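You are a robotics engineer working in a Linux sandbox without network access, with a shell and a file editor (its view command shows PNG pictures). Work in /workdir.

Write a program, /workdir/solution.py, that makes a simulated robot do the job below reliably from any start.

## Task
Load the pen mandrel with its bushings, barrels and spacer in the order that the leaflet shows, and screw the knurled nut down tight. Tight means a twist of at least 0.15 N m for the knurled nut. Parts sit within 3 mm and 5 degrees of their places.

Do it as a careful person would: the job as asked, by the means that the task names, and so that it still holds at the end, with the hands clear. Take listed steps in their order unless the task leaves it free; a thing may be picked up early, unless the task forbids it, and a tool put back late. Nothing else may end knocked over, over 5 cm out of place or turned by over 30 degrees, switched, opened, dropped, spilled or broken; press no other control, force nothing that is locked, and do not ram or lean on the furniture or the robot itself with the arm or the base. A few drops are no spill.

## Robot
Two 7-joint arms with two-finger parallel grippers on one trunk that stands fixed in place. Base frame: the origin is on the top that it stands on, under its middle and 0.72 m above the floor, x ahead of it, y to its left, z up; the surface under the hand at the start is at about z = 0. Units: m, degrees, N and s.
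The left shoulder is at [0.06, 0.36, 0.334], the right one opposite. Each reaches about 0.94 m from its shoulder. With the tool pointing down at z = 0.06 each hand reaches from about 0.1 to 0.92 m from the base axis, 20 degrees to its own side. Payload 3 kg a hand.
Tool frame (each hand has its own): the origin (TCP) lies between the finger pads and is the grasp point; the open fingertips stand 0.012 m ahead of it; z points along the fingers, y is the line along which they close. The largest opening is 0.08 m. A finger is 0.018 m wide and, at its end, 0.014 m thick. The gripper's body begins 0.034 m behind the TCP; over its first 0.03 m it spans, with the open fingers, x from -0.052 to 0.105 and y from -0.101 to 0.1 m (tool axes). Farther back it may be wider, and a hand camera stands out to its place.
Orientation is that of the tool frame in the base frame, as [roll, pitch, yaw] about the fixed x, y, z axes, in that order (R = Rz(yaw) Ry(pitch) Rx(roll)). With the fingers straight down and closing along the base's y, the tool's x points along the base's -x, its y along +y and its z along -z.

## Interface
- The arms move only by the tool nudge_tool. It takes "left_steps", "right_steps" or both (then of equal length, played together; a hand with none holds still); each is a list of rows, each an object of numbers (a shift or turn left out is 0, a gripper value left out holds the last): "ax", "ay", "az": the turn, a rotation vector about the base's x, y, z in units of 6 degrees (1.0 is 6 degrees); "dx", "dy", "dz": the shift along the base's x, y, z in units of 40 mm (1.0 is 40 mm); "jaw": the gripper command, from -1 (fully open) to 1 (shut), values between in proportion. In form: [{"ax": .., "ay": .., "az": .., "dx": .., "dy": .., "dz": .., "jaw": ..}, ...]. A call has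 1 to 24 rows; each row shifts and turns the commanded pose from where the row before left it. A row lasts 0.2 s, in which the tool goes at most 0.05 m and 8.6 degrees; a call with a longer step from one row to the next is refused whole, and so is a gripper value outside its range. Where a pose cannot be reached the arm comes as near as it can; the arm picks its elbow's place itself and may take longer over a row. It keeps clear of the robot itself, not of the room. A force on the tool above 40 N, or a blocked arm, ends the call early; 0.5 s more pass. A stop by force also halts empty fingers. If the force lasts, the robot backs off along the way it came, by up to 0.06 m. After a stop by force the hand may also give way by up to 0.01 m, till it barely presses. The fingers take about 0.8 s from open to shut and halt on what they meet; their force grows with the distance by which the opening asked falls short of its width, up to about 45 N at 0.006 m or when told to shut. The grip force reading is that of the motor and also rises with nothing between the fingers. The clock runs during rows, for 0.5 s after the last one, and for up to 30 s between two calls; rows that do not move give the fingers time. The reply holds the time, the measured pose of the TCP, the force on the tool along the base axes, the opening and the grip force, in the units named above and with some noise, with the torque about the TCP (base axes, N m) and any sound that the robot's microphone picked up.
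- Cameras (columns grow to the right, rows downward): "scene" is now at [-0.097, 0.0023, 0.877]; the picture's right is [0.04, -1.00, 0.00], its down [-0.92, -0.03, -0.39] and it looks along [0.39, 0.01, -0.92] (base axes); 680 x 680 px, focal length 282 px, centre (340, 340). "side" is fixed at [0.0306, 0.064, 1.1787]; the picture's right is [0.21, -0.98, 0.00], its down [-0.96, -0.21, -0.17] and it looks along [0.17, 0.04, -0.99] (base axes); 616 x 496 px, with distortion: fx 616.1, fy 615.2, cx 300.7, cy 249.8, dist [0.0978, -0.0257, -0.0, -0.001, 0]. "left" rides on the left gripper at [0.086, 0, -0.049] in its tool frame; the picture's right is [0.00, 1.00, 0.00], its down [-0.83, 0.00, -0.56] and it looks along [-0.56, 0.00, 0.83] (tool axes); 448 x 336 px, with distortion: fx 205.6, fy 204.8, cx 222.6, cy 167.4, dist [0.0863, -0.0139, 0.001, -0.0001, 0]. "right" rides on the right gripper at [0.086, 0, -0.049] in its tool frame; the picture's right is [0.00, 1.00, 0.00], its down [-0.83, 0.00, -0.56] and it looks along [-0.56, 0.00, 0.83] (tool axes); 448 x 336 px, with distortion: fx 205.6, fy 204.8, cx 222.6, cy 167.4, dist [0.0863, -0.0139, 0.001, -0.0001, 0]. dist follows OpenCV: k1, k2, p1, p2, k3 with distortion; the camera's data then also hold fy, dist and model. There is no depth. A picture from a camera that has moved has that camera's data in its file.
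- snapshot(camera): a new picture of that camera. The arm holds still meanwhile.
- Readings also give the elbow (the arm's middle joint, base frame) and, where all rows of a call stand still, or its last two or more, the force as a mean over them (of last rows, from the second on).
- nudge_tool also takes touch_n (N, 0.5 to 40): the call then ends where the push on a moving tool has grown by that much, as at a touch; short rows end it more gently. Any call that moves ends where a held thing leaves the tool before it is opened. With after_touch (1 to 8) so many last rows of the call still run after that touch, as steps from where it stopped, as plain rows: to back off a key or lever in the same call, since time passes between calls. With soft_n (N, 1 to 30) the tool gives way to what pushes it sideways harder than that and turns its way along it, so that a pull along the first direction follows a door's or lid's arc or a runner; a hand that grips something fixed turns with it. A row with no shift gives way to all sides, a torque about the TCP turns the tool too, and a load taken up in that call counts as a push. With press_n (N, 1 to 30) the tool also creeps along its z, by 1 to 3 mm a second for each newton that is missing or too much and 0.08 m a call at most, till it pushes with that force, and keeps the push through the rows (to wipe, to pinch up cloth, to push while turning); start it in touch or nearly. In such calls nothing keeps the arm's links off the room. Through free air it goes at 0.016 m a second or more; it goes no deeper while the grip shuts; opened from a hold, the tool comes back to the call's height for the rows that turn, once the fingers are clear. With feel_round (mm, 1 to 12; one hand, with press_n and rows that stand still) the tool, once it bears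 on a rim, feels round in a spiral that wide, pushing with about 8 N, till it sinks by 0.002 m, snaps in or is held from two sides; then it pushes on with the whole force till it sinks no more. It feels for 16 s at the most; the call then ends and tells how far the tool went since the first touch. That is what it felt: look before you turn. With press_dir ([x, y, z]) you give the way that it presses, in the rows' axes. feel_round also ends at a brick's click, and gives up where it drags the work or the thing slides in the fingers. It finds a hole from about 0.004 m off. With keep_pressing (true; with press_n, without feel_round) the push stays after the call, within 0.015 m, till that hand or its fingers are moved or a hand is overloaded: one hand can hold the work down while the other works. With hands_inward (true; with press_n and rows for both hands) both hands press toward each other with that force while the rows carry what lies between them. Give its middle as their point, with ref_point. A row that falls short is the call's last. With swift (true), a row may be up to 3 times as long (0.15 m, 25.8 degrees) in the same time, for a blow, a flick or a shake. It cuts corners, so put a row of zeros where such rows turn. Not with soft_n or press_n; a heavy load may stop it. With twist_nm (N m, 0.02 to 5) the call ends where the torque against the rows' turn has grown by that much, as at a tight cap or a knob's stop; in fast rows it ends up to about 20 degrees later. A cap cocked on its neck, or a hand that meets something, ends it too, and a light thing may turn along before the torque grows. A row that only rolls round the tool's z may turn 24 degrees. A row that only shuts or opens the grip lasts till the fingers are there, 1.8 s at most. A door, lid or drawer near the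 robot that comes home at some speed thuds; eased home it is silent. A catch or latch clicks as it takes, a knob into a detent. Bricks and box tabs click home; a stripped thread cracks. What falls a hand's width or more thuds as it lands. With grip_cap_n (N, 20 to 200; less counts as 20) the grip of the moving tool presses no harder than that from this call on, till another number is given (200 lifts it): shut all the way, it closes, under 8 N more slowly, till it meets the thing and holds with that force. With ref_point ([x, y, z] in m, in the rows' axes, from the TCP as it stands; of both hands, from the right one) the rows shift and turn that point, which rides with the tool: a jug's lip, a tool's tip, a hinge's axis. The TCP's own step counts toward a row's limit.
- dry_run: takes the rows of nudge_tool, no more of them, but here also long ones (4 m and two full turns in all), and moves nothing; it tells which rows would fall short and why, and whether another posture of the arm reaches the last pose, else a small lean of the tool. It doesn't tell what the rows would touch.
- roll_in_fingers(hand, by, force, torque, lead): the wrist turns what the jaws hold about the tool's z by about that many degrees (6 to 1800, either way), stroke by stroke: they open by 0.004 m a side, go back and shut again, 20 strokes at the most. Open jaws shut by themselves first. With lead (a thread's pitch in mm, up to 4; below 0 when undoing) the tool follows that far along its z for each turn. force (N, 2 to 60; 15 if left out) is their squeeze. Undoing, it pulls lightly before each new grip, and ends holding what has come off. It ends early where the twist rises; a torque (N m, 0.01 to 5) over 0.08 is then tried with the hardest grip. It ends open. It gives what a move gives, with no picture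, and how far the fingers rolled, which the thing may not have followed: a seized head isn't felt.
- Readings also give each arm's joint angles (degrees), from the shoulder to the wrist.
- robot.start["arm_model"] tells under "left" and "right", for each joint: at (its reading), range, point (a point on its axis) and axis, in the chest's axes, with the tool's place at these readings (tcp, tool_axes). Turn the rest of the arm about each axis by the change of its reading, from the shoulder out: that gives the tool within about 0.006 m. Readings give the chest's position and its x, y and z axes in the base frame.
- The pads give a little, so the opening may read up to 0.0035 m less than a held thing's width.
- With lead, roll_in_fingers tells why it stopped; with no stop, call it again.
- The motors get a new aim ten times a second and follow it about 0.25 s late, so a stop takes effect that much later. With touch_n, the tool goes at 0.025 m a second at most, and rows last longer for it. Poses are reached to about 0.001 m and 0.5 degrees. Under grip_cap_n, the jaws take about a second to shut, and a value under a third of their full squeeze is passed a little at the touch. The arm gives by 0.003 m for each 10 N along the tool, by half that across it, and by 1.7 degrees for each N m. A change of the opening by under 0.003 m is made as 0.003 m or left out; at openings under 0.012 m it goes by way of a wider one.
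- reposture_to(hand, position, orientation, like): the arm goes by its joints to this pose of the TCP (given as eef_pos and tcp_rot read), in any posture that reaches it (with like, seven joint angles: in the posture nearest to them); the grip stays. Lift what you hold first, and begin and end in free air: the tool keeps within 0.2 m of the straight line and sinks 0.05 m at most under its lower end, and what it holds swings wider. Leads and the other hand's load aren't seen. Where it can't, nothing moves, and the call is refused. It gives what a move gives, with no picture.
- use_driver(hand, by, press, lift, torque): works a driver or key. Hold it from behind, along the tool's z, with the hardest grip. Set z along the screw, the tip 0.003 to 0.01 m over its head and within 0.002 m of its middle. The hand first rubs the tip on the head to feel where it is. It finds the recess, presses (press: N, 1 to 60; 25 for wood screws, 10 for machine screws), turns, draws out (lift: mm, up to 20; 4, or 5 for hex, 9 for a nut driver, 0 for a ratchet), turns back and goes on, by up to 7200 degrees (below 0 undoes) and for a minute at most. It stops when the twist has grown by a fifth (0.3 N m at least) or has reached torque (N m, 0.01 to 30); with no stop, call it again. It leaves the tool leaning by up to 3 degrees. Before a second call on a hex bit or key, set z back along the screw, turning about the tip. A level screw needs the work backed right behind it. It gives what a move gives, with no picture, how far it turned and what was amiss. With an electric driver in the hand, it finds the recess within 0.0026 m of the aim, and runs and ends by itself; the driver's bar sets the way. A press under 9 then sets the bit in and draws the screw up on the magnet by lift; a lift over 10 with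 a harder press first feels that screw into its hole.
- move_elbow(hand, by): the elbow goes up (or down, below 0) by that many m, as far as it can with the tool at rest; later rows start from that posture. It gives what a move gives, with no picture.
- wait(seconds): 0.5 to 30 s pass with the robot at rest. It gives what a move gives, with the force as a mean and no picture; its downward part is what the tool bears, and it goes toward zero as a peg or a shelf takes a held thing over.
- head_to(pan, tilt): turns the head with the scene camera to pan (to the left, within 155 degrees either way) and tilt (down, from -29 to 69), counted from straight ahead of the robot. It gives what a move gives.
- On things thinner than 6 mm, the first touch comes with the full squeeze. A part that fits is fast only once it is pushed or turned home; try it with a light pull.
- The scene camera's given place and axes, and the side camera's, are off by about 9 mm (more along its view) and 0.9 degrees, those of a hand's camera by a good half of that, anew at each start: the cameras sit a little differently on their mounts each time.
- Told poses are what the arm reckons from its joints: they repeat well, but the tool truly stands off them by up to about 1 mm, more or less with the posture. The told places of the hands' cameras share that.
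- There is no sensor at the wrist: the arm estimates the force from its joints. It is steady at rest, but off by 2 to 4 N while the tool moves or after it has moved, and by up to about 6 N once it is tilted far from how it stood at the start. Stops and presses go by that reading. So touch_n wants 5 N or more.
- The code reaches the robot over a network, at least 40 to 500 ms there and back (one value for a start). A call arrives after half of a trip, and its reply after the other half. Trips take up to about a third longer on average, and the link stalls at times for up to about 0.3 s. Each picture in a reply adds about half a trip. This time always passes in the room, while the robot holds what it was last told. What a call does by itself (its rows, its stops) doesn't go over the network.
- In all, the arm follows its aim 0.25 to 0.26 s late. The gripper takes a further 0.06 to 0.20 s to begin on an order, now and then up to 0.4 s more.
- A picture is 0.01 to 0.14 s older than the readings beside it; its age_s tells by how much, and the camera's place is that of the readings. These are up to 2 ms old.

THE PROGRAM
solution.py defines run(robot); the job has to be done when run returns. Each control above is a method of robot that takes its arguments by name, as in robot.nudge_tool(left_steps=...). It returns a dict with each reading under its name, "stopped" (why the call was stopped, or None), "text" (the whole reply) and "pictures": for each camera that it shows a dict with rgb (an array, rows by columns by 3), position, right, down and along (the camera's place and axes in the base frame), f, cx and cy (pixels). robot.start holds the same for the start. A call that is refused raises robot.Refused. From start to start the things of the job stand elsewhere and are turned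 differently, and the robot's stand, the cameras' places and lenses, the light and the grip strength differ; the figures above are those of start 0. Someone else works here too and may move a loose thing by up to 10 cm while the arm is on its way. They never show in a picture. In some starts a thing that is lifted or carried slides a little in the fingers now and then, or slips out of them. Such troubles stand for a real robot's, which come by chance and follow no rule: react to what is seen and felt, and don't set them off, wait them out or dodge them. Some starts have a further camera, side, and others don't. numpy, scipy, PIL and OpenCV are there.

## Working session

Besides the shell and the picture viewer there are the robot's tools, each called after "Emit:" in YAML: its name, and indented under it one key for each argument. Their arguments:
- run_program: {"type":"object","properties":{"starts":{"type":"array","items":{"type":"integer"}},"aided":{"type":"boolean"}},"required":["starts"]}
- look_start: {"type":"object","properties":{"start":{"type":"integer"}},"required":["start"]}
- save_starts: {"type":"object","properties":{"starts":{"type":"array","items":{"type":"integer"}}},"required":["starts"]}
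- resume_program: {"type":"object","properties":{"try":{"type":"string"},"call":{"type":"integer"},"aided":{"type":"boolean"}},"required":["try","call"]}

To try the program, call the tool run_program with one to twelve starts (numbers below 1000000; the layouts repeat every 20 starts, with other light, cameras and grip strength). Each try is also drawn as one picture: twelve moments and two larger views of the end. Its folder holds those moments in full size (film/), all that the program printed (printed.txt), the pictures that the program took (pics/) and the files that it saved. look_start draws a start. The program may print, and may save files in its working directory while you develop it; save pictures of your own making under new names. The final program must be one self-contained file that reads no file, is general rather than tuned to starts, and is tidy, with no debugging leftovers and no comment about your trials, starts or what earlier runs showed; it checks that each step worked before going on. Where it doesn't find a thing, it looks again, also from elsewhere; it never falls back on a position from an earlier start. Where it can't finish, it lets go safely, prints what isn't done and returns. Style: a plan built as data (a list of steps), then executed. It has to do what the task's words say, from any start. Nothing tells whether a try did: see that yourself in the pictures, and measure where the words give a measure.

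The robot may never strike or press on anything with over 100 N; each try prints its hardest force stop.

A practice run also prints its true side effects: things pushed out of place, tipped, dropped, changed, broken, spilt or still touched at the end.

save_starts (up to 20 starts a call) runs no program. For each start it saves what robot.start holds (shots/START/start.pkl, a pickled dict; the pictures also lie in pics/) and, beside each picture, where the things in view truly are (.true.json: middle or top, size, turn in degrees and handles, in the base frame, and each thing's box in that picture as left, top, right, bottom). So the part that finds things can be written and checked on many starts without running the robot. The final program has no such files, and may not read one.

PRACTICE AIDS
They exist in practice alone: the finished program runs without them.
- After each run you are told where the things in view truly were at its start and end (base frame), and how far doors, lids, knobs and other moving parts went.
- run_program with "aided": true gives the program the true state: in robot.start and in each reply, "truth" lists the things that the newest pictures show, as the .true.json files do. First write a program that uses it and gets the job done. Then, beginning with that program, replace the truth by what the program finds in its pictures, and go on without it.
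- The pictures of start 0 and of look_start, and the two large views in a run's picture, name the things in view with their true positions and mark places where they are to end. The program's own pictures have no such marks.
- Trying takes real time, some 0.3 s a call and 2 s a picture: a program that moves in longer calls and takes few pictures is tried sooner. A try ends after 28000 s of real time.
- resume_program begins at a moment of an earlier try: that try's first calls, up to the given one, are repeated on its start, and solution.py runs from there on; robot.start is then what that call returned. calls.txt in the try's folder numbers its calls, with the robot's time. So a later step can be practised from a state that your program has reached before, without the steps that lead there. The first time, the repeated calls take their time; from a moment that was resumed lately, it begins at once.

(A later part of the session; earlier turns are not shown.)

```bash
cd /workdir; ls; wc -l src/*.py; cat src/00_head.py src/10_geom.py src/20_view.py
```

```text
dev
pics
runs
shots
solution.py
src
start0
   56 src/00_head.py
  253 src/10_geom.py
  111 src/20_view.py
   47 src/25_scene.py
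   82 src/27_calib.py
  192 src/30_parts.py
  161 src/40_arm.py
  115 src/45_grasps.py
  475 src/50_job.py
 1492 total
"""Load the pen mandrel in the leaflet's order and screw the knurled nut down tight.

Lengths are in metres and angles in degrees. A pose is [x, y, z, yaw, tilt]: the place of the
TCP, the heading in which the hand's camera looks, and the lean of the tool about the line along which the
fingers close (0 is straight down, above 0 the camera's side rises).
"""

from contextlib import suppress
from dataclasses import dataclass, replace
from functools import cache

import cv2
import numpy as np
from scipy.ndimage import gaussian_filter1d, map_coordinates, maximum_filter, uniform_filter1d
from scipy.optimize import least_squares, linear_sum_assignment
from scipy.spatial.transform import Rotation


# ------------------------------------------------------------------------------------------
# The things of the job
# ------------------------------------------------------------------------------------------

@dataclass(frozen=True)
class Kind:
    name: str
    width: float
    height: float
    square: bool
    colour: tuple               # how much lighter, redder and yellower than the bench it looks
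    colour_spread: tuple
    hub: float = 0.0            # the height of a narrow hub at its lower end

    def underside(self, bore):
        """How far the part reaches below its centre when its bore points this way."""
        return (self.height * abs(bore[2]) + self.width * np.hypot(*bore[:2])) / 2


STEEL = Kind("steel bushing", 0.013, 0.014, False, (0.15, 0.12, -0.08), (0.55, 0.07, 0.13))
WALNUT = Kind("long walnut barrel", 0.021, 0.053, True, (-0.25, 0.38, 0.05), (0.35, 0.08, 0.12))
BRASS = Kind("brass bushing", 0.016, 0.012, False, (0.1, 0.30, 0.48), (0.6, 0.10, 0.26))
MAPLE = Kind("short maple barrel", 0.021, 0.041, True, (0.5, 0.24, 0.05), (0.35, 0.07, 0.12))
SPACER = Kind("spacer", 0.017, 0.012, False, (-0.5, 0.13, -0.11), (0.45, 0.07, 0.11))
NUT = Kind("knurled nut", 0.024, 0.014, False, (0.15, 0.32, 0.55), (0.6, 0.10, 0.30), 0.004)
KINDS = (STEEL, WALNUT, BRASS, MAPLE, SPACER, NUT)
BORE, HUB_WIDTH = 0.007, 0.014

FOOT = np.array([0.078, 0.112, 0.020])      # the mandrel's wooden foot
COLLAR_TOP = 0.034
ROD_TOP = 0.188
ROD_RADIUS = 0.0031
LEAFLET_WIDTH, LEAFLET_LENGTH, LEAFLET_LEAN, LEAFLET_DEPTH = 0.42, 0.297, 27.0, 0.193

UP = np.array([0.0, 0.0, 1.0])
FINGERTIP = 0.012                           # how far the fingertips stand ahead of the TCP
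TRAVEL_HEIGHT = 0.255                       # the longest part clears the rod at this height


# ------------------------------------------------------------------------------------------
# Geometry: poses, the arms' chains and what they must keep clear of
# ------------------------------------------------------------------------------------------

def turn(axis, degrees):
    """Rotation matrices about one axis, for any array of angles."""
    angle = np.radians(np.asarray(degrees, float))[..., None, None]
    cross = np.cross(np.eye(3), axis)
    return np.eye(3) + np.sin(angle) * cross + (1 - np.cos(angle)) * (cross @ cross)


def tool_axes(pose):
    return turn(UP, pose[..., 3]) @ turn([0, 1, 0], 180 + pose[..., 4])


def heading(degrees):
    return turn(UP, degrees)[..., 0]


def wrap(degrees, period=360):
    return (degrees + period / 2) % period - period / 2


def raised(pose, by):
    return pose + np.multiply.outer(by, [0, 0, 1, 0, 0])


def backed_off(pose, height):
    """The pose drawn back till the TCP is that high, on a slant of half the tool's tilt."""
    along = tool_axes(pose * [1, 1, 1, 1, 0.5])[..., 2]
    moved = np.array(pose, float)
    moved[..., :3] += along * ((height - moved[..., 2]) / along[..., 2])[..., None]
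    return moved


def between(start, goal, fractions, pivot=None):
    """Poses from start to goal: on a straight line, or swung round the pivot, but not out towards the wall."""
    start, goal = np.broadcast_arrays(start, goal)
    poses = start + np.multiply.outer(fractions, goal - start)
    if pivot is not None:
        ends = [np.log((p[..., :2] - pivot[:2]) @ [1, 1j]) for p in (start, goal)]
        arm = np.exp(ends[0] + np.multiply.outer(fractions, ends[1] - ends[0]))
        poses[..., 0] = np.minimum(pivot[0] + arm.real, np.maximum(np.maximum(start, goal)[..., 0], 0.38))
        poses[..., 1] = pivot[1] + arm.imag
    return poses


def box(centre, size, axes=np.eye(3), radius=0.0):
    """An obstacle: a box, grown all round by the radius."""
    return np.array(centre, float), axes, np.array(size) / 2, radius


def capsule(a, b, radius):
    a, b = np.array(a, float), np.array(b, float)
    axes = Rotation.align_vectors([b - a], [UP])[0].as_matrix()
    return box((a + b) / 2, [0, 0, np.linalg.norm(b - a)], axes, radius)


def grown(obstacles, by):
    return [(centre, axes, half, radius + by) for centre, axes, half, radius in obstacles]


def distance(points, obstacles):
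    """Distance from each point to the nearest obstacle, below 0 inside one."""
    points = np.asarray(points)
    nearest = np.full(points.shape[:-1], np.inf)
    for centre, axes, half, radius in obstacles:
        out = np.abs((points - centre) @ axes) - half
        gap = np.linalg.norm(np.maximum(out, 0), axis=-1) + np.minimum(out.max(-1), 0)
        nearest = np.minimum(nearest, gap - radius)
    return nearest


def gripper_spheres(opening):
    """Spheres [x, y, z, radius] in the tool frame that cover the hand; the fingers' six come first."""
    fingers = [[0, side * (opening / 2 + out), z, radius] for side in (1, -1)
               for out, z, radius in ((0.007, 0.003, 0.010), (0.012, -0.012, 0.012), (0.016, -0.027, 0.013))]
    body = ([[0, y, -0.055, 0.023] for y in np.linspace(-0.082, 0.082, 11)]
            + [[0, y, -0.087, 0.031] for y in np.linspace(-0.074, 0.074, 7)])
    back = [[-0.037, y, z, 0.018] for y in (-0.009, 0.009) for z in (-0.059, -0.078)]
    camera = [[0.092, 0, -0.066, 0.020], [0.062, 0, -0.088, 0.014], [0.038, 0, -0.100, 0.015]]
    wrist = [[0, 0.058, -0.125, 0.036], [0, -0.070, -0.112, 0.022], [0, 0, -0.130, 0.046],
             [0, 0, -0.165, 0.048], [0, 0, -0.207, 0.052], [0, 0, -0.245, 0.048]]
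    return np.array(fingers + body + back + camera + wrist)


def clearance(centres, radii, obstacles):
    """The least gap between an arm's spheres and the obstacles or, fingers aside, the bench."""
    return np.minimum((distance(centres, obstacles) - radii).min(-1), (centres[..., 2] - radii)[..., 6:].min(-1))


class Chain:
    """One arm's kinematics, for many postures at once."""

    def __init__(self, model, chest):
        self.at, self.limits = np.array(model["at"]), np.array(model["range"])
        self.points = np.array(model["point"]) + chest
        self.axes = np.array(model["axis"]) / np.linalg.norm(model["axis"], axis=1)[:, None]
        self.tcp = np.array(model["tcp"]) + chest
        self.tool = Rotation.from_matrix(np.array(model["tool_axes"]).T).as_matrix()
        self.shoulder = self.points[0]

    def forward(self, joints):
        """The TCP, the tool's axes, and each joint's point and axis."""
        rotation = np.broadcast_to(np.eye(3), joints.shape[:-1] + (3, 3))
        shift, points, axes = np.zeros(3), [], []
        for i, (point, axis) in enumerate(zip(self.points, self.axes)):
            points.append(rotation @ point + shift)
            axes.append(rotation @ axis)
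            rotation = rotation @ turn(axis, joints[..., i] - self.at[i])
            shift = points[-1] - rotation @ point
        return rotation @ self.tcp + shift, rotation @ self.tool, np.stack(points, -2), np.stack(axes, -2)

    def spare(self, joints, axes=None):
        """The degrees that a posture has to spare at the joints' ends and in the elbow's swing."""
        axes = self.forward(joints)[3] if axes is None else axes
        room = np.minimum(joints - self.limits[:, 0], self.limits[:, 1] - joints).min(-1)
        return np.minimum(room, ELBOW_SWING - np.degrees(np.arcsin(np.abs(axes[..., 3, 2]))))

    def track(self, joints, poses, swivel=0.0):
        """The postures along paths of poses, with the least joint motion as the arm picks them, and
        the degrees that each has to spare. A swivel, in degrees of joint motion
        for each pose, takes the elbow round the line from shoulder to wrist meanwhile."""
        joints = np.broadcast_to(joints, poses.shape[1:-1] + (7,))
        drift = np.zeros(joints.shape) + [-1, 0, 1, 0, 0, 0, 0]
        postures, spare = [], []
        for pose, wanted in zip(poses, tool_axes(poses)):
            for correction in range(3):
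                tcp, tool, points, axes = self.forward(joints)
                error = np.concatenate([pose[..., :3] - tcp, np.cross(tool, wanted, axis=-2).sum(-1) / 2], -1)
                rates = np.concatenate([np.cross(axes, tcp[..., None, :] - points), axes], -1)
                gram = np.swapaxes(rates, -1, -2) @ rates + 1e-4 * np.eye(6)
                joints = joints + np.degrees(rates @ np.linalg.solve(gram, error[..., None]))[..., 0]
                if correction == 0 and np.any(swivel):
                    idle = np.linalg.svd(rates)[0][..., 6]
                    drift = idle * np.where(np.sum(idle * drift, -1) < 0, -1, 1)[..., None]
                    joints = joints + drift * np.asarray(swivel)[..., None]
            spare.append(np.where(np.linalg.norm(error, axis=-1) < 0.003, self.spare(joints, axes), -90))
            postures.append(joints)
        return np.array(postures), np.array(spare)

    def spheres(self, joints, opening):
        """Centres and radii of spheres that cover the arm from the fingers up to the upper arm."""
        tcp, tool, points, axes = self.forward(joints)
        hand = gripper_spheres(opening)
        upper, elbow, wrist = points[..., 2, :], points[..., 3, :], points[..., 5, :]
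        elbow_axis, wrist_axis, forearm = axes[..., 3, :], axes[..., 5, :], axes[..., 4, :]
        forearm = forearm * np.sign(np.sum(forearm * (elbow - wrist), -1))[..., None]
        flange = tcp - 0.2 * tool[..., 2]
        links = [((wrist + flange) / 2, 0.054), (wrist, 0.055),
                 (wrist + 0.04 * wrist_axis, 0.055), (wrist + 0.08 * wrist_axis, 0.052),
                 (wrist + 0.08 * forearm + 0.08 * wrist_axis, 0.04),
                 (wrist + 0.15 * forearm + 0.06 * wrist_axis, 0.045),
                 (wrist + 0.23 * forearm, 0.06), (wrist + 0.31 * forearm, 0.06),
                 (elbow + 0.05 * elbow_axis, 0.062), (elbow - 0.05 * elbow_axis, 0.062),
                 (0.25 * self.shoulder + 0.75 * upper, 0.062), (0.55 * self.shoulder + 0.45 * upper, 0.062)]
        centres = np.concatenate([tcp[..., None, :] + hand[:, :3] @ np.swapaxes(tool, -1, -2),
                                  np.stack([centre for centre, _ in links], -2)], -2)
        return centres, np.r_[hand[:, 3], [radius + 0.006 for _, radius in links]]

    def stand(self):
        """The arm's foot and column."""
        foot = self.shoulder * [1, 1, 0]
        return [capsule(foot - 0.05 * UP, foot + 0.01 * UP, 0.073), capsule(foot, foot + 0.24 * UP, 0.060),
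                box(foot + [-0.058, 0, 0.009], [0.186, 0.175, 0.018]),
                capsule(foot + [-0.06, 0, 0.05], foot + [0, 0, 0.07], 0.07)]

    def keep_out(self):
        """The zone round the column that the robot keeps its arms out of."""
        return capsule(self.shoulder * [1, 1, 0], self.shoulder * [1, 1, 0.5], 0.098)

    def body(self, joints):
        """The arm above its column, as obstacles."""
        across = 0.06 * self.forward(joints)[3][1]
        centres, radii = self.spheres(joints, 0.08)
        return ([capsule(self.shoulder - across, self.shoulder + across, 0.080)]
                + [capsule(self.shoulder + side * across, self.shoulder - 0.15 * UP, 0.070) for side in (1, -1)]
                + [box(centre, [0, 0, 0], radius=radius + 0.01) for centre, radius in zip(centres, radii)
                   if radius > 0.039]
                + [box(centres[:6].mean(0) + 0.06 * UP, [0, 0, 0], radius=0.115)])


LEAST_CLEARANCE, JOINT_MARGIN = 0.003, 2.0
ELBOW_SWING = 32        # with its elbow swung out farther, an arm does not keep to the planned posture
CAMERA_POST = [capsule([0, 0, -0.05], [0, 0, 0.05], 0.059), box([-0.028, 0, 0.108], [0.20, 0.066, 0.036]),
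               capsule([0.015, 0, 0.11], [-0.16, 0, 0.85], 0.025), capsule([-0.02, 0, 0.25], [-0.16, 0, 0.85], 0.045)]
BENCH = box([0.27, 0, 0], [0.76, 0.84, 0])
WALL_AND_SHELF = [box([0.87, 0, 0.5], [0.4, 3, 2]), box([0.70, 0, 0.615], [0.38, 3, 0.09]),
                  box([0.70, 0, 0.52], [0.24, 3, 0.12])]


@dataclass
class Reach:
    """A way to bring a hand to a pose: across to the hover pose, into a posture, then down."""
    choice: int
    pose: np.ndarray
    hover: np.ndarray
    posture: np.ndarray
    clearance: float
    merit: float
    detour: bool = False


def find_reaches(chain, joints, start, poses, hovers, merits, opening, obstacles):
    """The ways in which an arm can get to one of these poses untouched, best first."""
    hand = gripper_spheres(opening)
    way_down = between(hovers, poses, np.linspace(0, 1, 13))
    spread = hand[:, :3] @ np.swapaxes(tool_axes(poses), -1, -2)
    room = np.full(len(poses), np.inf)
    for level in way_down[::-1]:
        free = room > LEAST_CLEARANCE
        room[free] = np.minimum(room[free], clearance(level[free, None, :3] + spread[free], hand[:, 3], obstacles))
    order = np.argsort(-(merits + worth(room)))
    order = order[room[order] > LEAST_CLEARANCE]
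    reaches, fractions = [], np.linspace(0, 1, 19)[1:]
    fading = np.clip(1.5 - 3 * fractions, 0, 1)     # what is lacking at the start is excused for a while
    for batch in np.array_split(order, 1 + len(order) // 32):
        if len(batch) == 0 or (reaches and reaches[0].merit > merits[batch[0]] + worth(room[batch[0]])):
            break
        across, spare = chain.track(joints, between(start, hovers[batch], fractions, chain.shoulder))
        spare = spare + np.outer(fading, max(JOINT_MARGIN + 2 - chain.spare(joints), 0))
        gap = clearance(*chain.spheres(across[1::2], opening), obstacles)
        gap = (gap + np.outer(fading[1::2], max(0.01 - clearance(*chain.spheres(joints, opening), obstacles), 0))).min(0)
        usable = (spare.min(0) > JOINT_MARGIN) & (gap > LEAST_CLEARANCE)
        room[batch] = np.minimum(room[batch], gap)
        if not usable.any():
            continue
        batch, arrival = batch[usable], across[-1][usable]
        swivelled, spare = chain.track(arrival, np.tile(hovers[batch], (8, 2, 1, 1)), np.array([[-12.0], [12.0]]))
        swivelled, spare = swivelled[1::2], np.minimum.accumulate(spare)[1::2]
        postures = np.concatenate([arrival[None], swivelled.reshape(8, -1, 7)])
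        spare = np.concatenate([np.full((1, len(batch)), 90), spare.reshape(8, -1)])
        down, spare_down = chain.track(postures, np.repeat(way_down[:, None, batch], 9, 1))
        spare = np.minimum(spare, spare_down.min(0))
        gap = clearance(*chain.spheres(down[[0, 3, 6, 8, 10, 11, 12]], opening), obstacles).min(0)
        gap = np.minimum(gap, room[batch])
        merit = (merits[batch] + worth(gap) + 0.3 * np.minimum(spare, 10) - 3
                 - 0.01 * np.abs(postures - arrival).max(-1) - (postures[..., 2] / 35) ** 2
                 - (np.ptp(down[..., 4], axis=0) / 25) ** 2)
        merit[(spare < JOINT_MARGIN) | (gap < LEAST_CLEARANCE)] = -np.inf
        for column, (row, index) in enumerate(zip(merit.argmax(0), batch)):
            if np.isfinite(merit[row, column]):
                reaches.append(Reach(index, poses[index], hovers[index], postures[row, column],
                                     gap[row, column], merit[row, column]))
        reaches.sort(key=lambda reach: -reach.merit)
    return reaches


def worth(gap):
    """What a clearance counts for in a reach's merit: much while it is small, nothing more once ample."""
    return np.interp(gap, [0, 0.010, 0.020, 0.035], [-40, -10, -3, 0])



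# ------------------------------------------------------------------------------------------
# Pictures
# ------------------------------------------------------------------------------------------

FINGER_BOXES = [(0.006, 0.0, [0.020, 0.014, 0.022]), (0.012, -0.014, [0.022, 0.019, 0.016]),
                (0.016, -0.035, [0.024, 0.026, 0.030])]     # how far out, how far along, size


def camera_axes(picture):
    return Rotation.from_matrix(np.array([picture["right"], picture["down"], picture["along"]]).T).as_matrix()


class View:
    """A picture and its camera. A hand's camera is placed by the hand's reading and its mount."""

    def __init__(self, picture, arm=None):
        self.rgb = picture["rgb"].astype(np.float32)
        red, green, blue = np.moveaxis(np.log(self.rgb + 8), -1, 0)
        self.light, self.redness, self.yellowness = (red + green + blue) / 3, red - green, green - blue
        self.size = np.array(self.rgb.shape[1::-1])
        self.focal = np.array([picture["f"], picture.get("fy", picture["f"])])
        self.middle = np.array([picture["cx"], picture["cy"]])
        self.distortion = np.array(picture.get("dist", np.zeros(5)), float)
        self.place, self.axes = np.array(picture["position"], float), camera_axes(picture)
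        self.fingers = []
        if arm:
            self.tcp, self.tool, self.opening = arm.position, self.axes @ arm.camera_axes.T, arm.opening
            self.fingers = [box(self.tcp + self.tool @ [0, side * (self.opening / 2 + out), z], size, self.tool)
                            for side in (1, -1) for out, z, size in FINGER_BOXES]
            self.told = self.tcp + self.tool @ arm.camera_place, self.axes
            self.remount(arm.mount)

    def remount(self, mount):
        """Shift and turn the camera from its told place, in its own axes."""
        place, axes = self.told
        self.place, self.axes = place + axes @ mount[:3], axes @ Rotation.from_rotvec(mount[3:]).as_matrix()
        return self

    def project(self, points):
        local = np.reshape(points - self.place, (-1, 3)) @ self.axes
        x, y = local.T[:2] / np.maximum(local[:, 2], 1e-3)
        k1, k2, p1, p2, k3 = self.distortion
        r2 = np.minimum(x * x + y * y, 3.0)
        gain = 1 + r2 * (k1 + r2 * (k2 + r2 * k3)) + 2 * (p2 * x + p1 * y)
        pixels = np.stack([x * gain + r2 * p2, y * gain + r2 * p1], -1) * self.focal + self.middle
        return pixels.reshape(np.shape(points)[:-1] + (2,))

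    def shows(self, pixels, margin=2):
        return ((pixels > margin) & (pixels < self.size - 1 - margin)).all(-1)

    def sees(self, points):
        """Which points lie in the picture and are not hidden by the camera's own fingers."""
        return self.shows(self.project(points)) & ~hidden(self.place, points, self.fingers)

    def study(self, obstacles, bench=None):
        """Work out the layers in which parts are sought: the colours against the bench's, and where
        the picture is clear of the fingers and of these obstacles."""
        pixels = np.stack(np.meshgrid(*[np.arange(1.5, length, 4) for length in self.size]), -1)
        flat = cv2.undistortPoints((pixels.reshape(-1, 1, 2) - self.middle) / self.focal, np.eye(3), self.distortion)
        rays = np.dstack([flat.reshape(pixels.shape), np.ones(pixels.shape[:2])]) @ self.axes.T
        ground = self.place + rays * (self.place[2] - 0.003) / np.maximum(-rays[..., 2:], 0.1)
        clear = ~hidden(self.place, ground, self.fingers + grown(obstacles, 0.003))
        colours = np.dstack([self.light, self.redness, self.yellowness])
        on_bench = colours[2::4, 2::4][clear & (distance(ground, [BENCH]) < 0.01)]
        self.bench = np.median(on_bench, axis=0) if bench is None or (obstacles and len(on_bench) > 1000) else bench
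        clear = cv2.resize(clear.astype(np.float32), self.size, interpolation=cv2.INTER_LINEAR)
        self.layers = np.dstack([cv2.GaussianBlur(colours - self.bench, (0, 0), 0.5), np.float32(clear > 0.7)])
        return self


def hidden(eye, points, obstacles):
    """Which points have an obstacle between them and the eye."""
    rays = np.reshape(points - eye, (-1, 3))
    blocked = np.zeros(len(rays), bool)
    for obstacle in obstacles:
        centre, axes, half, radius = obstacle
        origin, local = (eye - centre) @ axes, rays @ axes + 1e-12
        sides = np.copysign(half + radius, local)
        enter, leave = np.maximum(((-sides - origin) / local).max(1), 0), np.minimum(((sides - origin) / local).min(1), 1)
        near = np.flatnonzero((enter < leave) & ~blocked)
        inside = eye + rays[near] * np.linspace(enter[near], leave[near], 7)[1:-1, :, None]
        blocked[near] = distance(inside, [obstacle]).min(0) < 1e-6
    return blocked.reshape(np.shape(points)[:-1])


def sample(image, pixels):
    """The image's values at an array of pixels [column, row]; outside the image they are 0."""
    flat = np.reshape(pixels, (-1, 2))
    sheet = np.zeros((len(flat) // 512 + 1, 512, 2), np.float32)
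    sheet.reshape(-1, 2)[:len(flat)] = flat
    values = cv2.remap(image, sheet, None, cv2.INTER_LINEAR).reshape((-1,) + image.shape[2:])
    return values[:len(flat)].reshape(np.shape(pixels)[:-1] + image.shape[2:])


def grid(centre, half, step, z=0.0):
    """Points of a level rectangle, with x along the first axis and y along the second."""
    along, across = [np.arange(-round(extent / step), round(extent / step) + 1) * step for extent in np.broadcast_to(half, 2)]
    return np.stack(np.broadcast_arrays(centre[0] + along[:, None], centre[1] + across, z), -1)


def search(score, start, steps, counts, rounds=3):
    """The best-scoring values on a grid round the start, then on ever finer grids round the best."""
    best, steps = np.array(start, float), np.array(steps, float)
    for _ in range(rounds):
        axes = [value + step * np.arange(-count, count + 1) for value, step, count in zip(best, steps, counts)]
        trials = np.stack(np.meshgrid(*axes), -1).reshape(-1, len(best))
        scores = np.concatenate([score(batch) for batch in np.array_split(trials, 1 + len(trials) // 500)])
        best, steps, counts = trials[scores.argmax()], steps / 2.5, np.minimum(counts, 2)
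    return best, scores.max()
```

```bash
cd /workdir; cat src/25_scene.py src/27_calib.py src/30_parts.py
```

```text
def frame(width, length, inset, count=12):
    """Points round a rectangle about the origin, that far inside its edges."""
    along = np.linspace(-0.45, 0.45, count)
    return np.concatenate([np.c_[0 * along + side * (width / 2 - inset), along * length] for side in (1, -1)]
                          + [np.c_[along * width, 0 * along + side * (length / 2 - inset)] for side in (1, -1)])


def standing_out(view, image, inside, outside):
    """How much higher the image is at the inside points than at the outside ones."""
    inner, outer = view.project(inside), view.project(outside)
    step = sample(image, inner) - sample(image, outer)
    return np.mean(step * view.shows(inner) * view.shows(outer), -1)


def placed(points, places):
    """Points of a thing's own frame in the base frame, for each place [x, y, yaw] of the thing."""
    return points @ np.swapaxes(turn(UP, places[..., 2]), -1, -2) + places[..., None, :] * [1, 1, 0]


def find_foot(view, start=(0.27, 0.0, 0.0), steps=(0.01, 0.01, 15), counts=(22, 45, 6)):
    """The rough place [x, y, yaw] of the mandrel's foot, a wooden slab on the green bench."""
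    bench = grid(start, 0.18, 0.01)
    bench = np.median(sample(view.redness, view.project(bench[view.sees(bench)])))
    wood = cv2.GaussianBlur(np.clip((view.redness - bench) / 0.4, 0, 1), (0, 0), 1)
    rings = [np.pad(frame(*FOOT[:2], inset * steps[0], 6), ((0, 0), (0, 1)), constant_values=FOOT[2]) for inset in (1.2, -1.4)]
    place, score = search(lambda places: standing_out(view, wood, *[placed(ring, places) for ring in rings]),
                          start, steps, counts, 4)
    return place if score > 0.5 else None


def find_leaflet(views, start=(0.47, 0.0, 0.0), steps=(0.012, 0.015, 4), counts=(10, 32, 7)):
    """The place [x, y, yaw] of the lower edge of the leaflet, a white card that leans back."""
    slope = turn([0, 1, 0], LEAFLET_LEAN)
    rings = [(frame(LEAFLET_LENGTH, LEAFLET_WIDTH, inset) + [LEAFLET_LENGTH / 2, 0]) @ slope.T[[2, 1]]
             for inset in (0.006, -0.006)]
    whites = [cv2.GaussianBlur(np.log(cv2.morphologyEx(view.rgb.min(2), cv2.MORPH_CLOSE, np.ones((5, 5))) + 8), (0, 0), 1)
              for view in views]
    place, score = search(lambda places: sum(standing_out(view, white, *[placed(ring, places) for ring in rings])
                                             for view, white in zip(views, whites)), start, steps, counts)
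    return place if score > 0.25 else None


def leaflet_obstacle(place):
    axes = turn(UP, place[2]) @ turn([0, 1, 0], LEAFLET_LEAN)
    return box(place * [1, 1, 0] + axes @ [0.06, 0, LEAFLET_LENGTH / 2], [0.12, LEAFLET_WIDTH, LEAFLET_LENGTH], axes, 0.004)


# ------------------------------------------------------------------------------------------
# Calibration: where a hand's camera sits, from its finger pads and the mandrel's foot
# ------------------------------------------------------------------------------------------

PAD_FRONT, PAD_TOP = 0.0088, -0.0062                # a pad's faces, in the tool frame
PAD_FRONT_WIDTH, PAD_TOP_WIDTH = 0.0095, 0.0080


def pad_edges(view):
    """The edges between the dark pads and the light fingers, as pairs of end points."""
    front, top = view.opening / 2 + PAD_FRONT_WIDTH, view.opening / 2 + PAD_TOP_WIDTH
    edges = np.array([[[PAD_FRONT, front, 0.006], [PAD_FRONT, front, -0.004]],
                      [[0.006, top, PAD_TOP], [-0.006, top, PAD_TOP]]])
    return view.tcp + np.concatenate([edges[:, ::-1], edges * [1, -1, 1]]) @ view.tool.T


def foot_edges(place):
    """The upper edges of the foot, as pairs of end points."""
    corners = placed(np.array([[1, 1, 2], [-1, 1, 2], [-1, -1, 2], [1, -1, 2]]) * FOOT / 2, place)
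    following = np.roll(corners, -1, 0)
    return np.stack([0.92 * corners + 0.08 * following, 0.08 * corners + 0.92 * following], 1)


def along_edges(view, edges):
    """Pixels along each edge, and the way to its right in the picture."""
    fractions = np.linspace(0, 1, 10)[:, None]
    pixels = view.project(edges[..., :1, :] * (1 - fractions) + edges[..., 1:, :] * fractions)
    onward = np.gradient(pixels, axis=-2)
    return pixels, onward[..., ::-1] * [-1, 1] / (np.linalg.norm(onward, axis=-1, keepdims=True) + 1e-9)


def snap(view, image, edges, reach):
    """Where the image falls most steeply across each edge: pixels, their normals and the drop there."""
    pixels, normals = along_edges(view, edges)
    offsets = np.arange(-reach, reach + 0.01, 0.1)
    profiles = sample(image, pixels[..., None, :] + offsets[:, None] * normals[..., None, :])
    slopes = -10 * gaussian_filter1d(uniform_filter1d(profiles, 3, 1, mode="nearest"), 6, order=1, mode="nearest")
    best = offsets[slopes.argmax(-1)]
    return pixels + best[..., None] * normals, normals, slopes.max(-1) * view.shows(pixels) * (np.abs(best) < reach - 0.3)


def fit_camera(views, foot):
    """The mount of the camera that took these views, and the foot's place; None if they don't fit."""
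    def pads_stand_out(shifts):
        total = 0
        for view in views:
            pixels, normals = along_edges(view, pad_edges(view) - (shifts @ view.axes.T)[:, None, None])
            sides = [sample(-view.light, pixels + step * normals) for step in (-8, -2.5, 2.5)]
            total = total + np.minimum(np.minimum(sides[0], sides[1]) - sides[2], 0.8).mean((1, 2))
        return total

    def misses(values):
        result = [values[3:6] * 60]
        for view, (pads, sides) in zip(views, found):
            view.remount(values[:6])
            for edges, (pixels, normals, weights) in ((pad_edges(view), pads), (foot_edges(values[6:]), sides)):
                result.append((np.sum((along_edges(view, edges)[0] - pixels) * normals, -1) * weights).ravel())
        return np.concatenate(result)

    for view in views:
        view.remount(np.zeros(6))
    mount = np.r_[search(pads_stand_out, np.zeros(3), [0.002] * 3, [8] * 3)[0], 0, 0, 0]
    places = [find_foot(view.remount(mount), foot, [0.005, 0.005, 6], [12, 12, 3]) for view in views]
    if sum(place is not None for place in places) < 3:
        return None
    views, places = zip(*[(view, place) for view, place in zip(views, places) if place is not None])
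    values = np.r_[mount, np.median(places, axis=0)]
    for reach in (5, 3, 2, 2):
        found = []
        for view in views:
            view.remount(values[:6])
            edges = foot_edges(values[6:])
            outline = np.cross(edges[:, 1] - edges[:, 0], view.place - edges[:, 0])[:, 2] > 0
            *pads, pad_drop = snap(view, -view.light, pad_edges(view), reach)
            *sides, side_drop = snap(view, view.redness, edges, reach)
            found.append([(*pads, 0.4 * (pad_drop > 0.1)), (*sides, (side_drop > 0.05) & outline[:, None] & view.sees(edges).all(1)[:, None])])
        fit = least_squares(misses, values, loss="soft_l1", f_scale=0.3, x_scale=[1e-3] * 8 + [0.3])
        values = fit.x
    misfit = np.abs(fit.fun[fit.fun != 0])
    return (values[:6], values[6:]) if len(misfit) > 120 and np.median(misfit) < 0.3 else None


# ------------------------------------------------------------------------------------------
# Finding the parts
# ------------------------------------------------------------------------------------------

@dataclass(eq=False)
class Part:
    """A loose part. Its lean is 0 when it stands, 90 when its top points along its yaw, 180 on its head."""
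    kind: Kind
    centre: np.ndarray
    yaw: float = 0.0
    lean: float = 0.0
    score: float = 0.0

    @property
    def axes(self):
        return turn(UP, self.yaw) @ turn([0, 1, 0], self.lean)

    @property
    def floor(self):
        """The height of what it rests on."""
        return self.centre[2] - self.kind.underside(self.axes[:, 2])

    @property
    def obstacle(self):
        return box(self.centre, [self.kind.width, self.kind.width, self.kind.height], self.axes)


def prism_edges(width, low, high, sides):
    """A prism's lower, upper and upright edges, each as its ends and the normals of the faces that meet in it."""
    normals = heading(np.arange(sides) * 360 / sides)
    before = np.roll(normals, 1, 0)
    corners = (normals + before) * width / 2 / (1 + normals[0] @ before[0])
    following, up = np.roll(corners, -1, 0), np.tile(UP, (sides, 1))
    return [np.stack(edge, 1) for edge in ((corners + low * UP, following + low * UP, normals, -up),
                                           (corners + high * UP, following + high * UP, normals, up),
                                           (corners + low * UP, corners + high * UP, normals, before))]


@cache
def shape_of(kind):
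    """In a part's own frame: pieces of its edges [middle, extent, normal, other normal] and
    points of its skin [point, normal]."""
    half, sides = kind.height / 2, 4 if kind.square else 14
    edges = prism_edges(kind.width, kind.hub - half, half, sides)
    rims = prism_edges(BORE, -half, half, 8)[:2] + prism_edges(HUB_WIDTH, -half, half, 10)[:bool(kind.hub)]
    edges = np.concatenate(edges + [rim[:, [0, 1, 3, 3]] for rim in rims])
    pieces = []
    for a, b, *normals in edges:
        count = int(np.linalg.norm(b - a) / 0.0075) + 1
        pieces += [[a + (b - a) * (i + 0.5) / count, (b - a) / count, *normals] for i in range(count)]
    around = heading(np.arange(0, 360, 90 if kind.square else 45))
    skin = ([[out * (kind.width + BORE) / 4 + end * half * UP, end * UP] for out in around for end in (1, -1)]
            + [[out * kind.width / 2 + along * half * UP, out] for out in around for along in (-0.4, 0.4)])
    return np.array(pieces), np.array(skin)


CONTRAST_WEIGHTS = np.float32([1, 2.5, 1.5])    # of lightness, redness and yellowness


def edge_evidence(view, centres, pieces, reach):
    """For each placing: the contrast across its edges and the tint just outside its outline, with weights."""
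    points = centres[:, None] + pieces[:, :, 0]
    smooth = np.abs(np.sum(pieces[0, :, 2] * pieces[0, :, 3], -1) - 0.9) < 0.05
    one, other = np.einsum("hpk,hpnk->nhp", view.place - points, pieces[:, :, 2:]) > 0
    starts, ends = view.project(points - pieces[:, :, 1] / 2), view.project(points + pieces[:, :, 1] / 2)
    middles, lengths = (starts + ends) / 2, np.linalg.norm(ends - starts, axis=-1) + 1e-6
    outward = (ends - starts)[..., ::-1] * [-1, 1] / lengths[..., None]
    outward *= np.sign(np.sum(outward * (middles - view.project(centres)[:, None]), -1, keepdims=True))
    step = max(0.9, reach * view.focal[0] / np.linalg.norm(view.place - centres[0]))
    inner, outer, beyond = [sample(view.layers, middles + out * outward) for out in (-step, step, step + 1.5)]
    clear = inner[..., 3] * outer[..., 3]
    contrast = np.sqrt((inner - outer)[..., :3] ** 2 @ CONTRAST_WEIGHTS ** 2)
    tint = np.sqrt(beyond[..., 1:3] ** 2 @ CONTRAST_WEIGHTS[1:] ** 2)
    return [(clear * np.log1p(contrast / 0.15), lengths * np.where(smooth, one ^ other, one | other) * (0.15 + 0.85 * clear)),
            (np.minimum(tint, 0.35), lengths * (one ^ other) * beyond[..., 3])]


def face_evidence(view, kind, centres, skin, bores):
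    """For each placing: how far what faces upward is from the kind's colour, and how far an upright
    bore is from being dark, with weights."""
    spots = centres[:, None] + skin[:, :, 0]
    seen = sample(view.layers, view.project(spots))
    facing = np.einsum("hpk,hpk->hp", view.place - spots, skin[:, :, 1]) > 0
    weights = facing * seen[..., 3] * np.maximum(skin[:, :, 1, 2], 0)
    miss = np.sum(((seen[..., :3] - kind.colour) / kind.colour_spread) ** 2, -1)
    mouth = sample(view.layers, view.project(centres + bores * np.sign(bores[:, 2:]) * kind.height / 2))
    return [(np.log1p(miss / 2) - 1, weights),
            (np.clip(mouth[:, :1] - seen[..., 0] + 0.2, 0, 0.6), weights * mouth[:, 3:] * (np.abs(bores[:, 2:]) > 0.7))]


def likeness(kind, centres, axes, views, reach):
    """How well parts with these centres and axes fit the views, their edges to within the reach.
    A true part scores 1 or more."""
    pieces, skin = [(shape.reshape(-1, 3) @ np.swapaxes(axes, -1, -2)).reshape((-1,) + shape.shape) for shape in shape_of(kind)]
    sums = sum(np.array([[np.sum(values * weights, 1), weights.sum(1)] for values, weights in
                         edge_evidence(view, centres, pieces, reach) + face_evidence(view, kind, centres, skin, axes[..., 2])])
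               for view in views)
    contrast, tint, miscolour, pale_bore = sums[:, 0] / (sums[:, 1] + [[5], [1], [0.5], [0.5]])
    return contrast - tint - 0.3 * miscolour - 1.2 * pale_bore - 0.2


def best_views(views, point, count=3):
    """The views that show a point from near and from above, the best first."""
    ring = point + 0.009 * heading(np.arange(0, 360, 45))
    merits = [(view.place[2] / np.linalg.norm(view.place - point) ** 2, sample(view.layers, view.project(ring))[:, 3].mean(), view)
              for view in views if np.linalg.norm((view.place - point)[:2]) < min(0.3, 1.8 * view.place[2])]
    return [view for merit, clear, view in sorted(merits, key=lambda m: -m[0] * m[1]) if clear > 0.7][:count]


def fit_part(part, views, span, turns=False):
    """The part moved by up to the span, and if told so turned at will, to where it fits the views best."""
    def score(reach):
        return lambda places: likeness(part.kind, np.c_[places[:, :2], np.full(len(places), part.centre[2])],
                                       turn(UP, places[:, 2]) @ turn([0, 1, 0], part.lean), views, reach)

    period = (360 if part.kind.hub else 180) if 0 < part.lean < 180 else 90 * part.kind.square
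    step, yaw_step = (0.004, 12) if span > 0.01 else (0.002, 12 if part.kind.square else 22.5)
    count, yaw_count = int(np.ceil(span / step)), int(np.ceil(period / yaw_step / 2)) if turns else int(period > 0)
    place, value = search(score(0.7 * step), [*part.centre[:2], part.yaw], [step, step, yaw_step], [count, count, yaw_count], 1)
    while step > 0.0004 and value > 0.4:
        step, yaw_step = step / 2.5, yaw_step / 2.5
        place, value = search(score(max(0.7 * step, 0.0006)), place, [step, step, yaw_step], [2, 2, 2 * (period > 0)], 1)
    return replace(part, centre=np.r_[place[:2], part.centre[2]], yaw=place[2], score=value)


def oddness(view):
    """How much each pixel differs from its surroundings."""
    window = 2 * int(0.04 * view.focal[0] / view.place[2] / 4) + 1
    small = np.uint8(np.clip(view.layers[2::4, 2::4, :3] * view.layers[2::4, 2::4, 3:] * 80 + 128, 0, 255))
    around = cv2.resize((np.float32(cv2.medianBlur(small, window)) - 128) / 80, view.size)
    return np.sqrt((view.layers[..., :3] - around) ** 2 @ CONTRAST_WEIGHTS ** 2)


def find_spots(views, points):
    """The points of a grid, 2 mm apart, at which something small stands out in the views; the clearest first."""
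    total = weight = 0.0
    for view in views:
        pixels = view.project(points)
        clear = sample(view.layers, pixels)[..., 3] * (view.place[2] / np.linalg.norm(points - view.place, axis=-1)) ** 3
        total, weight = total + clear * np.minimum(sample(oddness(view), pixels), 0.8), weight + clear
    total, weight = [cv2.GaussianBlur(layer, (0, 0), 1.6) for layer in (total, weight)]
    odd = cv2.GaussianBlur(total / (weight + 0.15), (0, 0), 1.2)
    peaks = (odd == maximum_filter(odd, 9)) & (odd > 0.17)
    return points[peaks][np.argsort(-odd[peaks])]


def guesses_at(spot, floor, kinds, views):
    """Parts of each kind and in each posture that might be at a spot, fitted to the views."""
    views = best_views(views, spot)
    if not views:
        return []
    patch = grid(spot, 0.004, 0.002, spot[2])
    colour = np.median([sample(view.layers, view.project(patch)) for view in views], axis=(0, 1, 2))
    guesses = []
    for kind in kinds:
        if np.linalg.norm(((colour[:3] - kind.colour) / kind.colour_spread)[1:]) < 3.2:
            for lean in (0, 90, 180)[:2 + bool(kind.hub)]:
                rest = np.r_[spot[:2], floor + (kind.width if lean == 90 else kind.height) / 2]
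                guesses.append(fit_part(Part(kind, rest, 0, lean), views, (0.028 if lean else 0.016) if kind.square else 0.006, True))
    return guesses


LEAST_SCORE, UNSEEN_SCORE, KNOWN_BONUS, STANDING_BONUS = 0.7, 1.1, 0.25, 0.08


def find_parts(views, points, wanted, known):
    """The loose parts of the wanted kinds: those known before, where the views bear them out or
    don't show their places, and those newly seen at the points of a grid."""
    ranked = []
    for part in known:
        others = grown([other.obstacle for other in known if other is not part], 0.005)
        showing = [view for view in best_views(views, part.centre) if not hidden(view.place, part.centre, others)]
        part = fit_part(part, showing, 0.004) if showing else part
        ranked.append((part.score + KNOWN_BONUS / len(showing) ** 2 if showing else UNSEEN_SCORE, part))
    for spot in find_spots(views, points):
        if not any(part.score > 1.25 and distance(spot, [part.obstacle]) < 0.002 for _, part in ranked[len(known):]):
            ranked += [(guess.score + STANDING_BONUS * (guess.lean == 0), guess)
                       for guess in guesses_at(spot, spot[2] - 0.010, set(wanted), views)]
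    places = []     # for each place, the best guess of all and the best of each kind
    for rank, part in sorted(ranked, key=lambda entry: -entry[0]):
        core = part.centre + np.outer([-0.3, 0, 0.3], part.axes[:, 2]) * part.kind.height
        eyes = [] if part in known else [view.place for view in best_views(views, part.centre)]
        taken = [guesses for leader, guesses in places if distance(core, [leader.obstacle]).min() < part.kind.width / 4]
        if taken:
            taken[0].setdefault(part.kind, (rank, part))
        elif not eyes or not all(hidden(eye, part.centre, grown([leader.obstacle for leader, _ in places], 0.005)) for eye in eyes):
            places.append((part, {part.kind: (rank, part)}))
    gains = np.array([[max(guesses.get(kind, [0])[0] - LEAST_SCORE, 0) for _, guesses in places] for kind in wanted])
    return [places[place][1][wanted[slot]][1] for slot, place in zip(*linear_sum_assignment(gains, maximize=True))
            if gains[slot, place] > 0]
```

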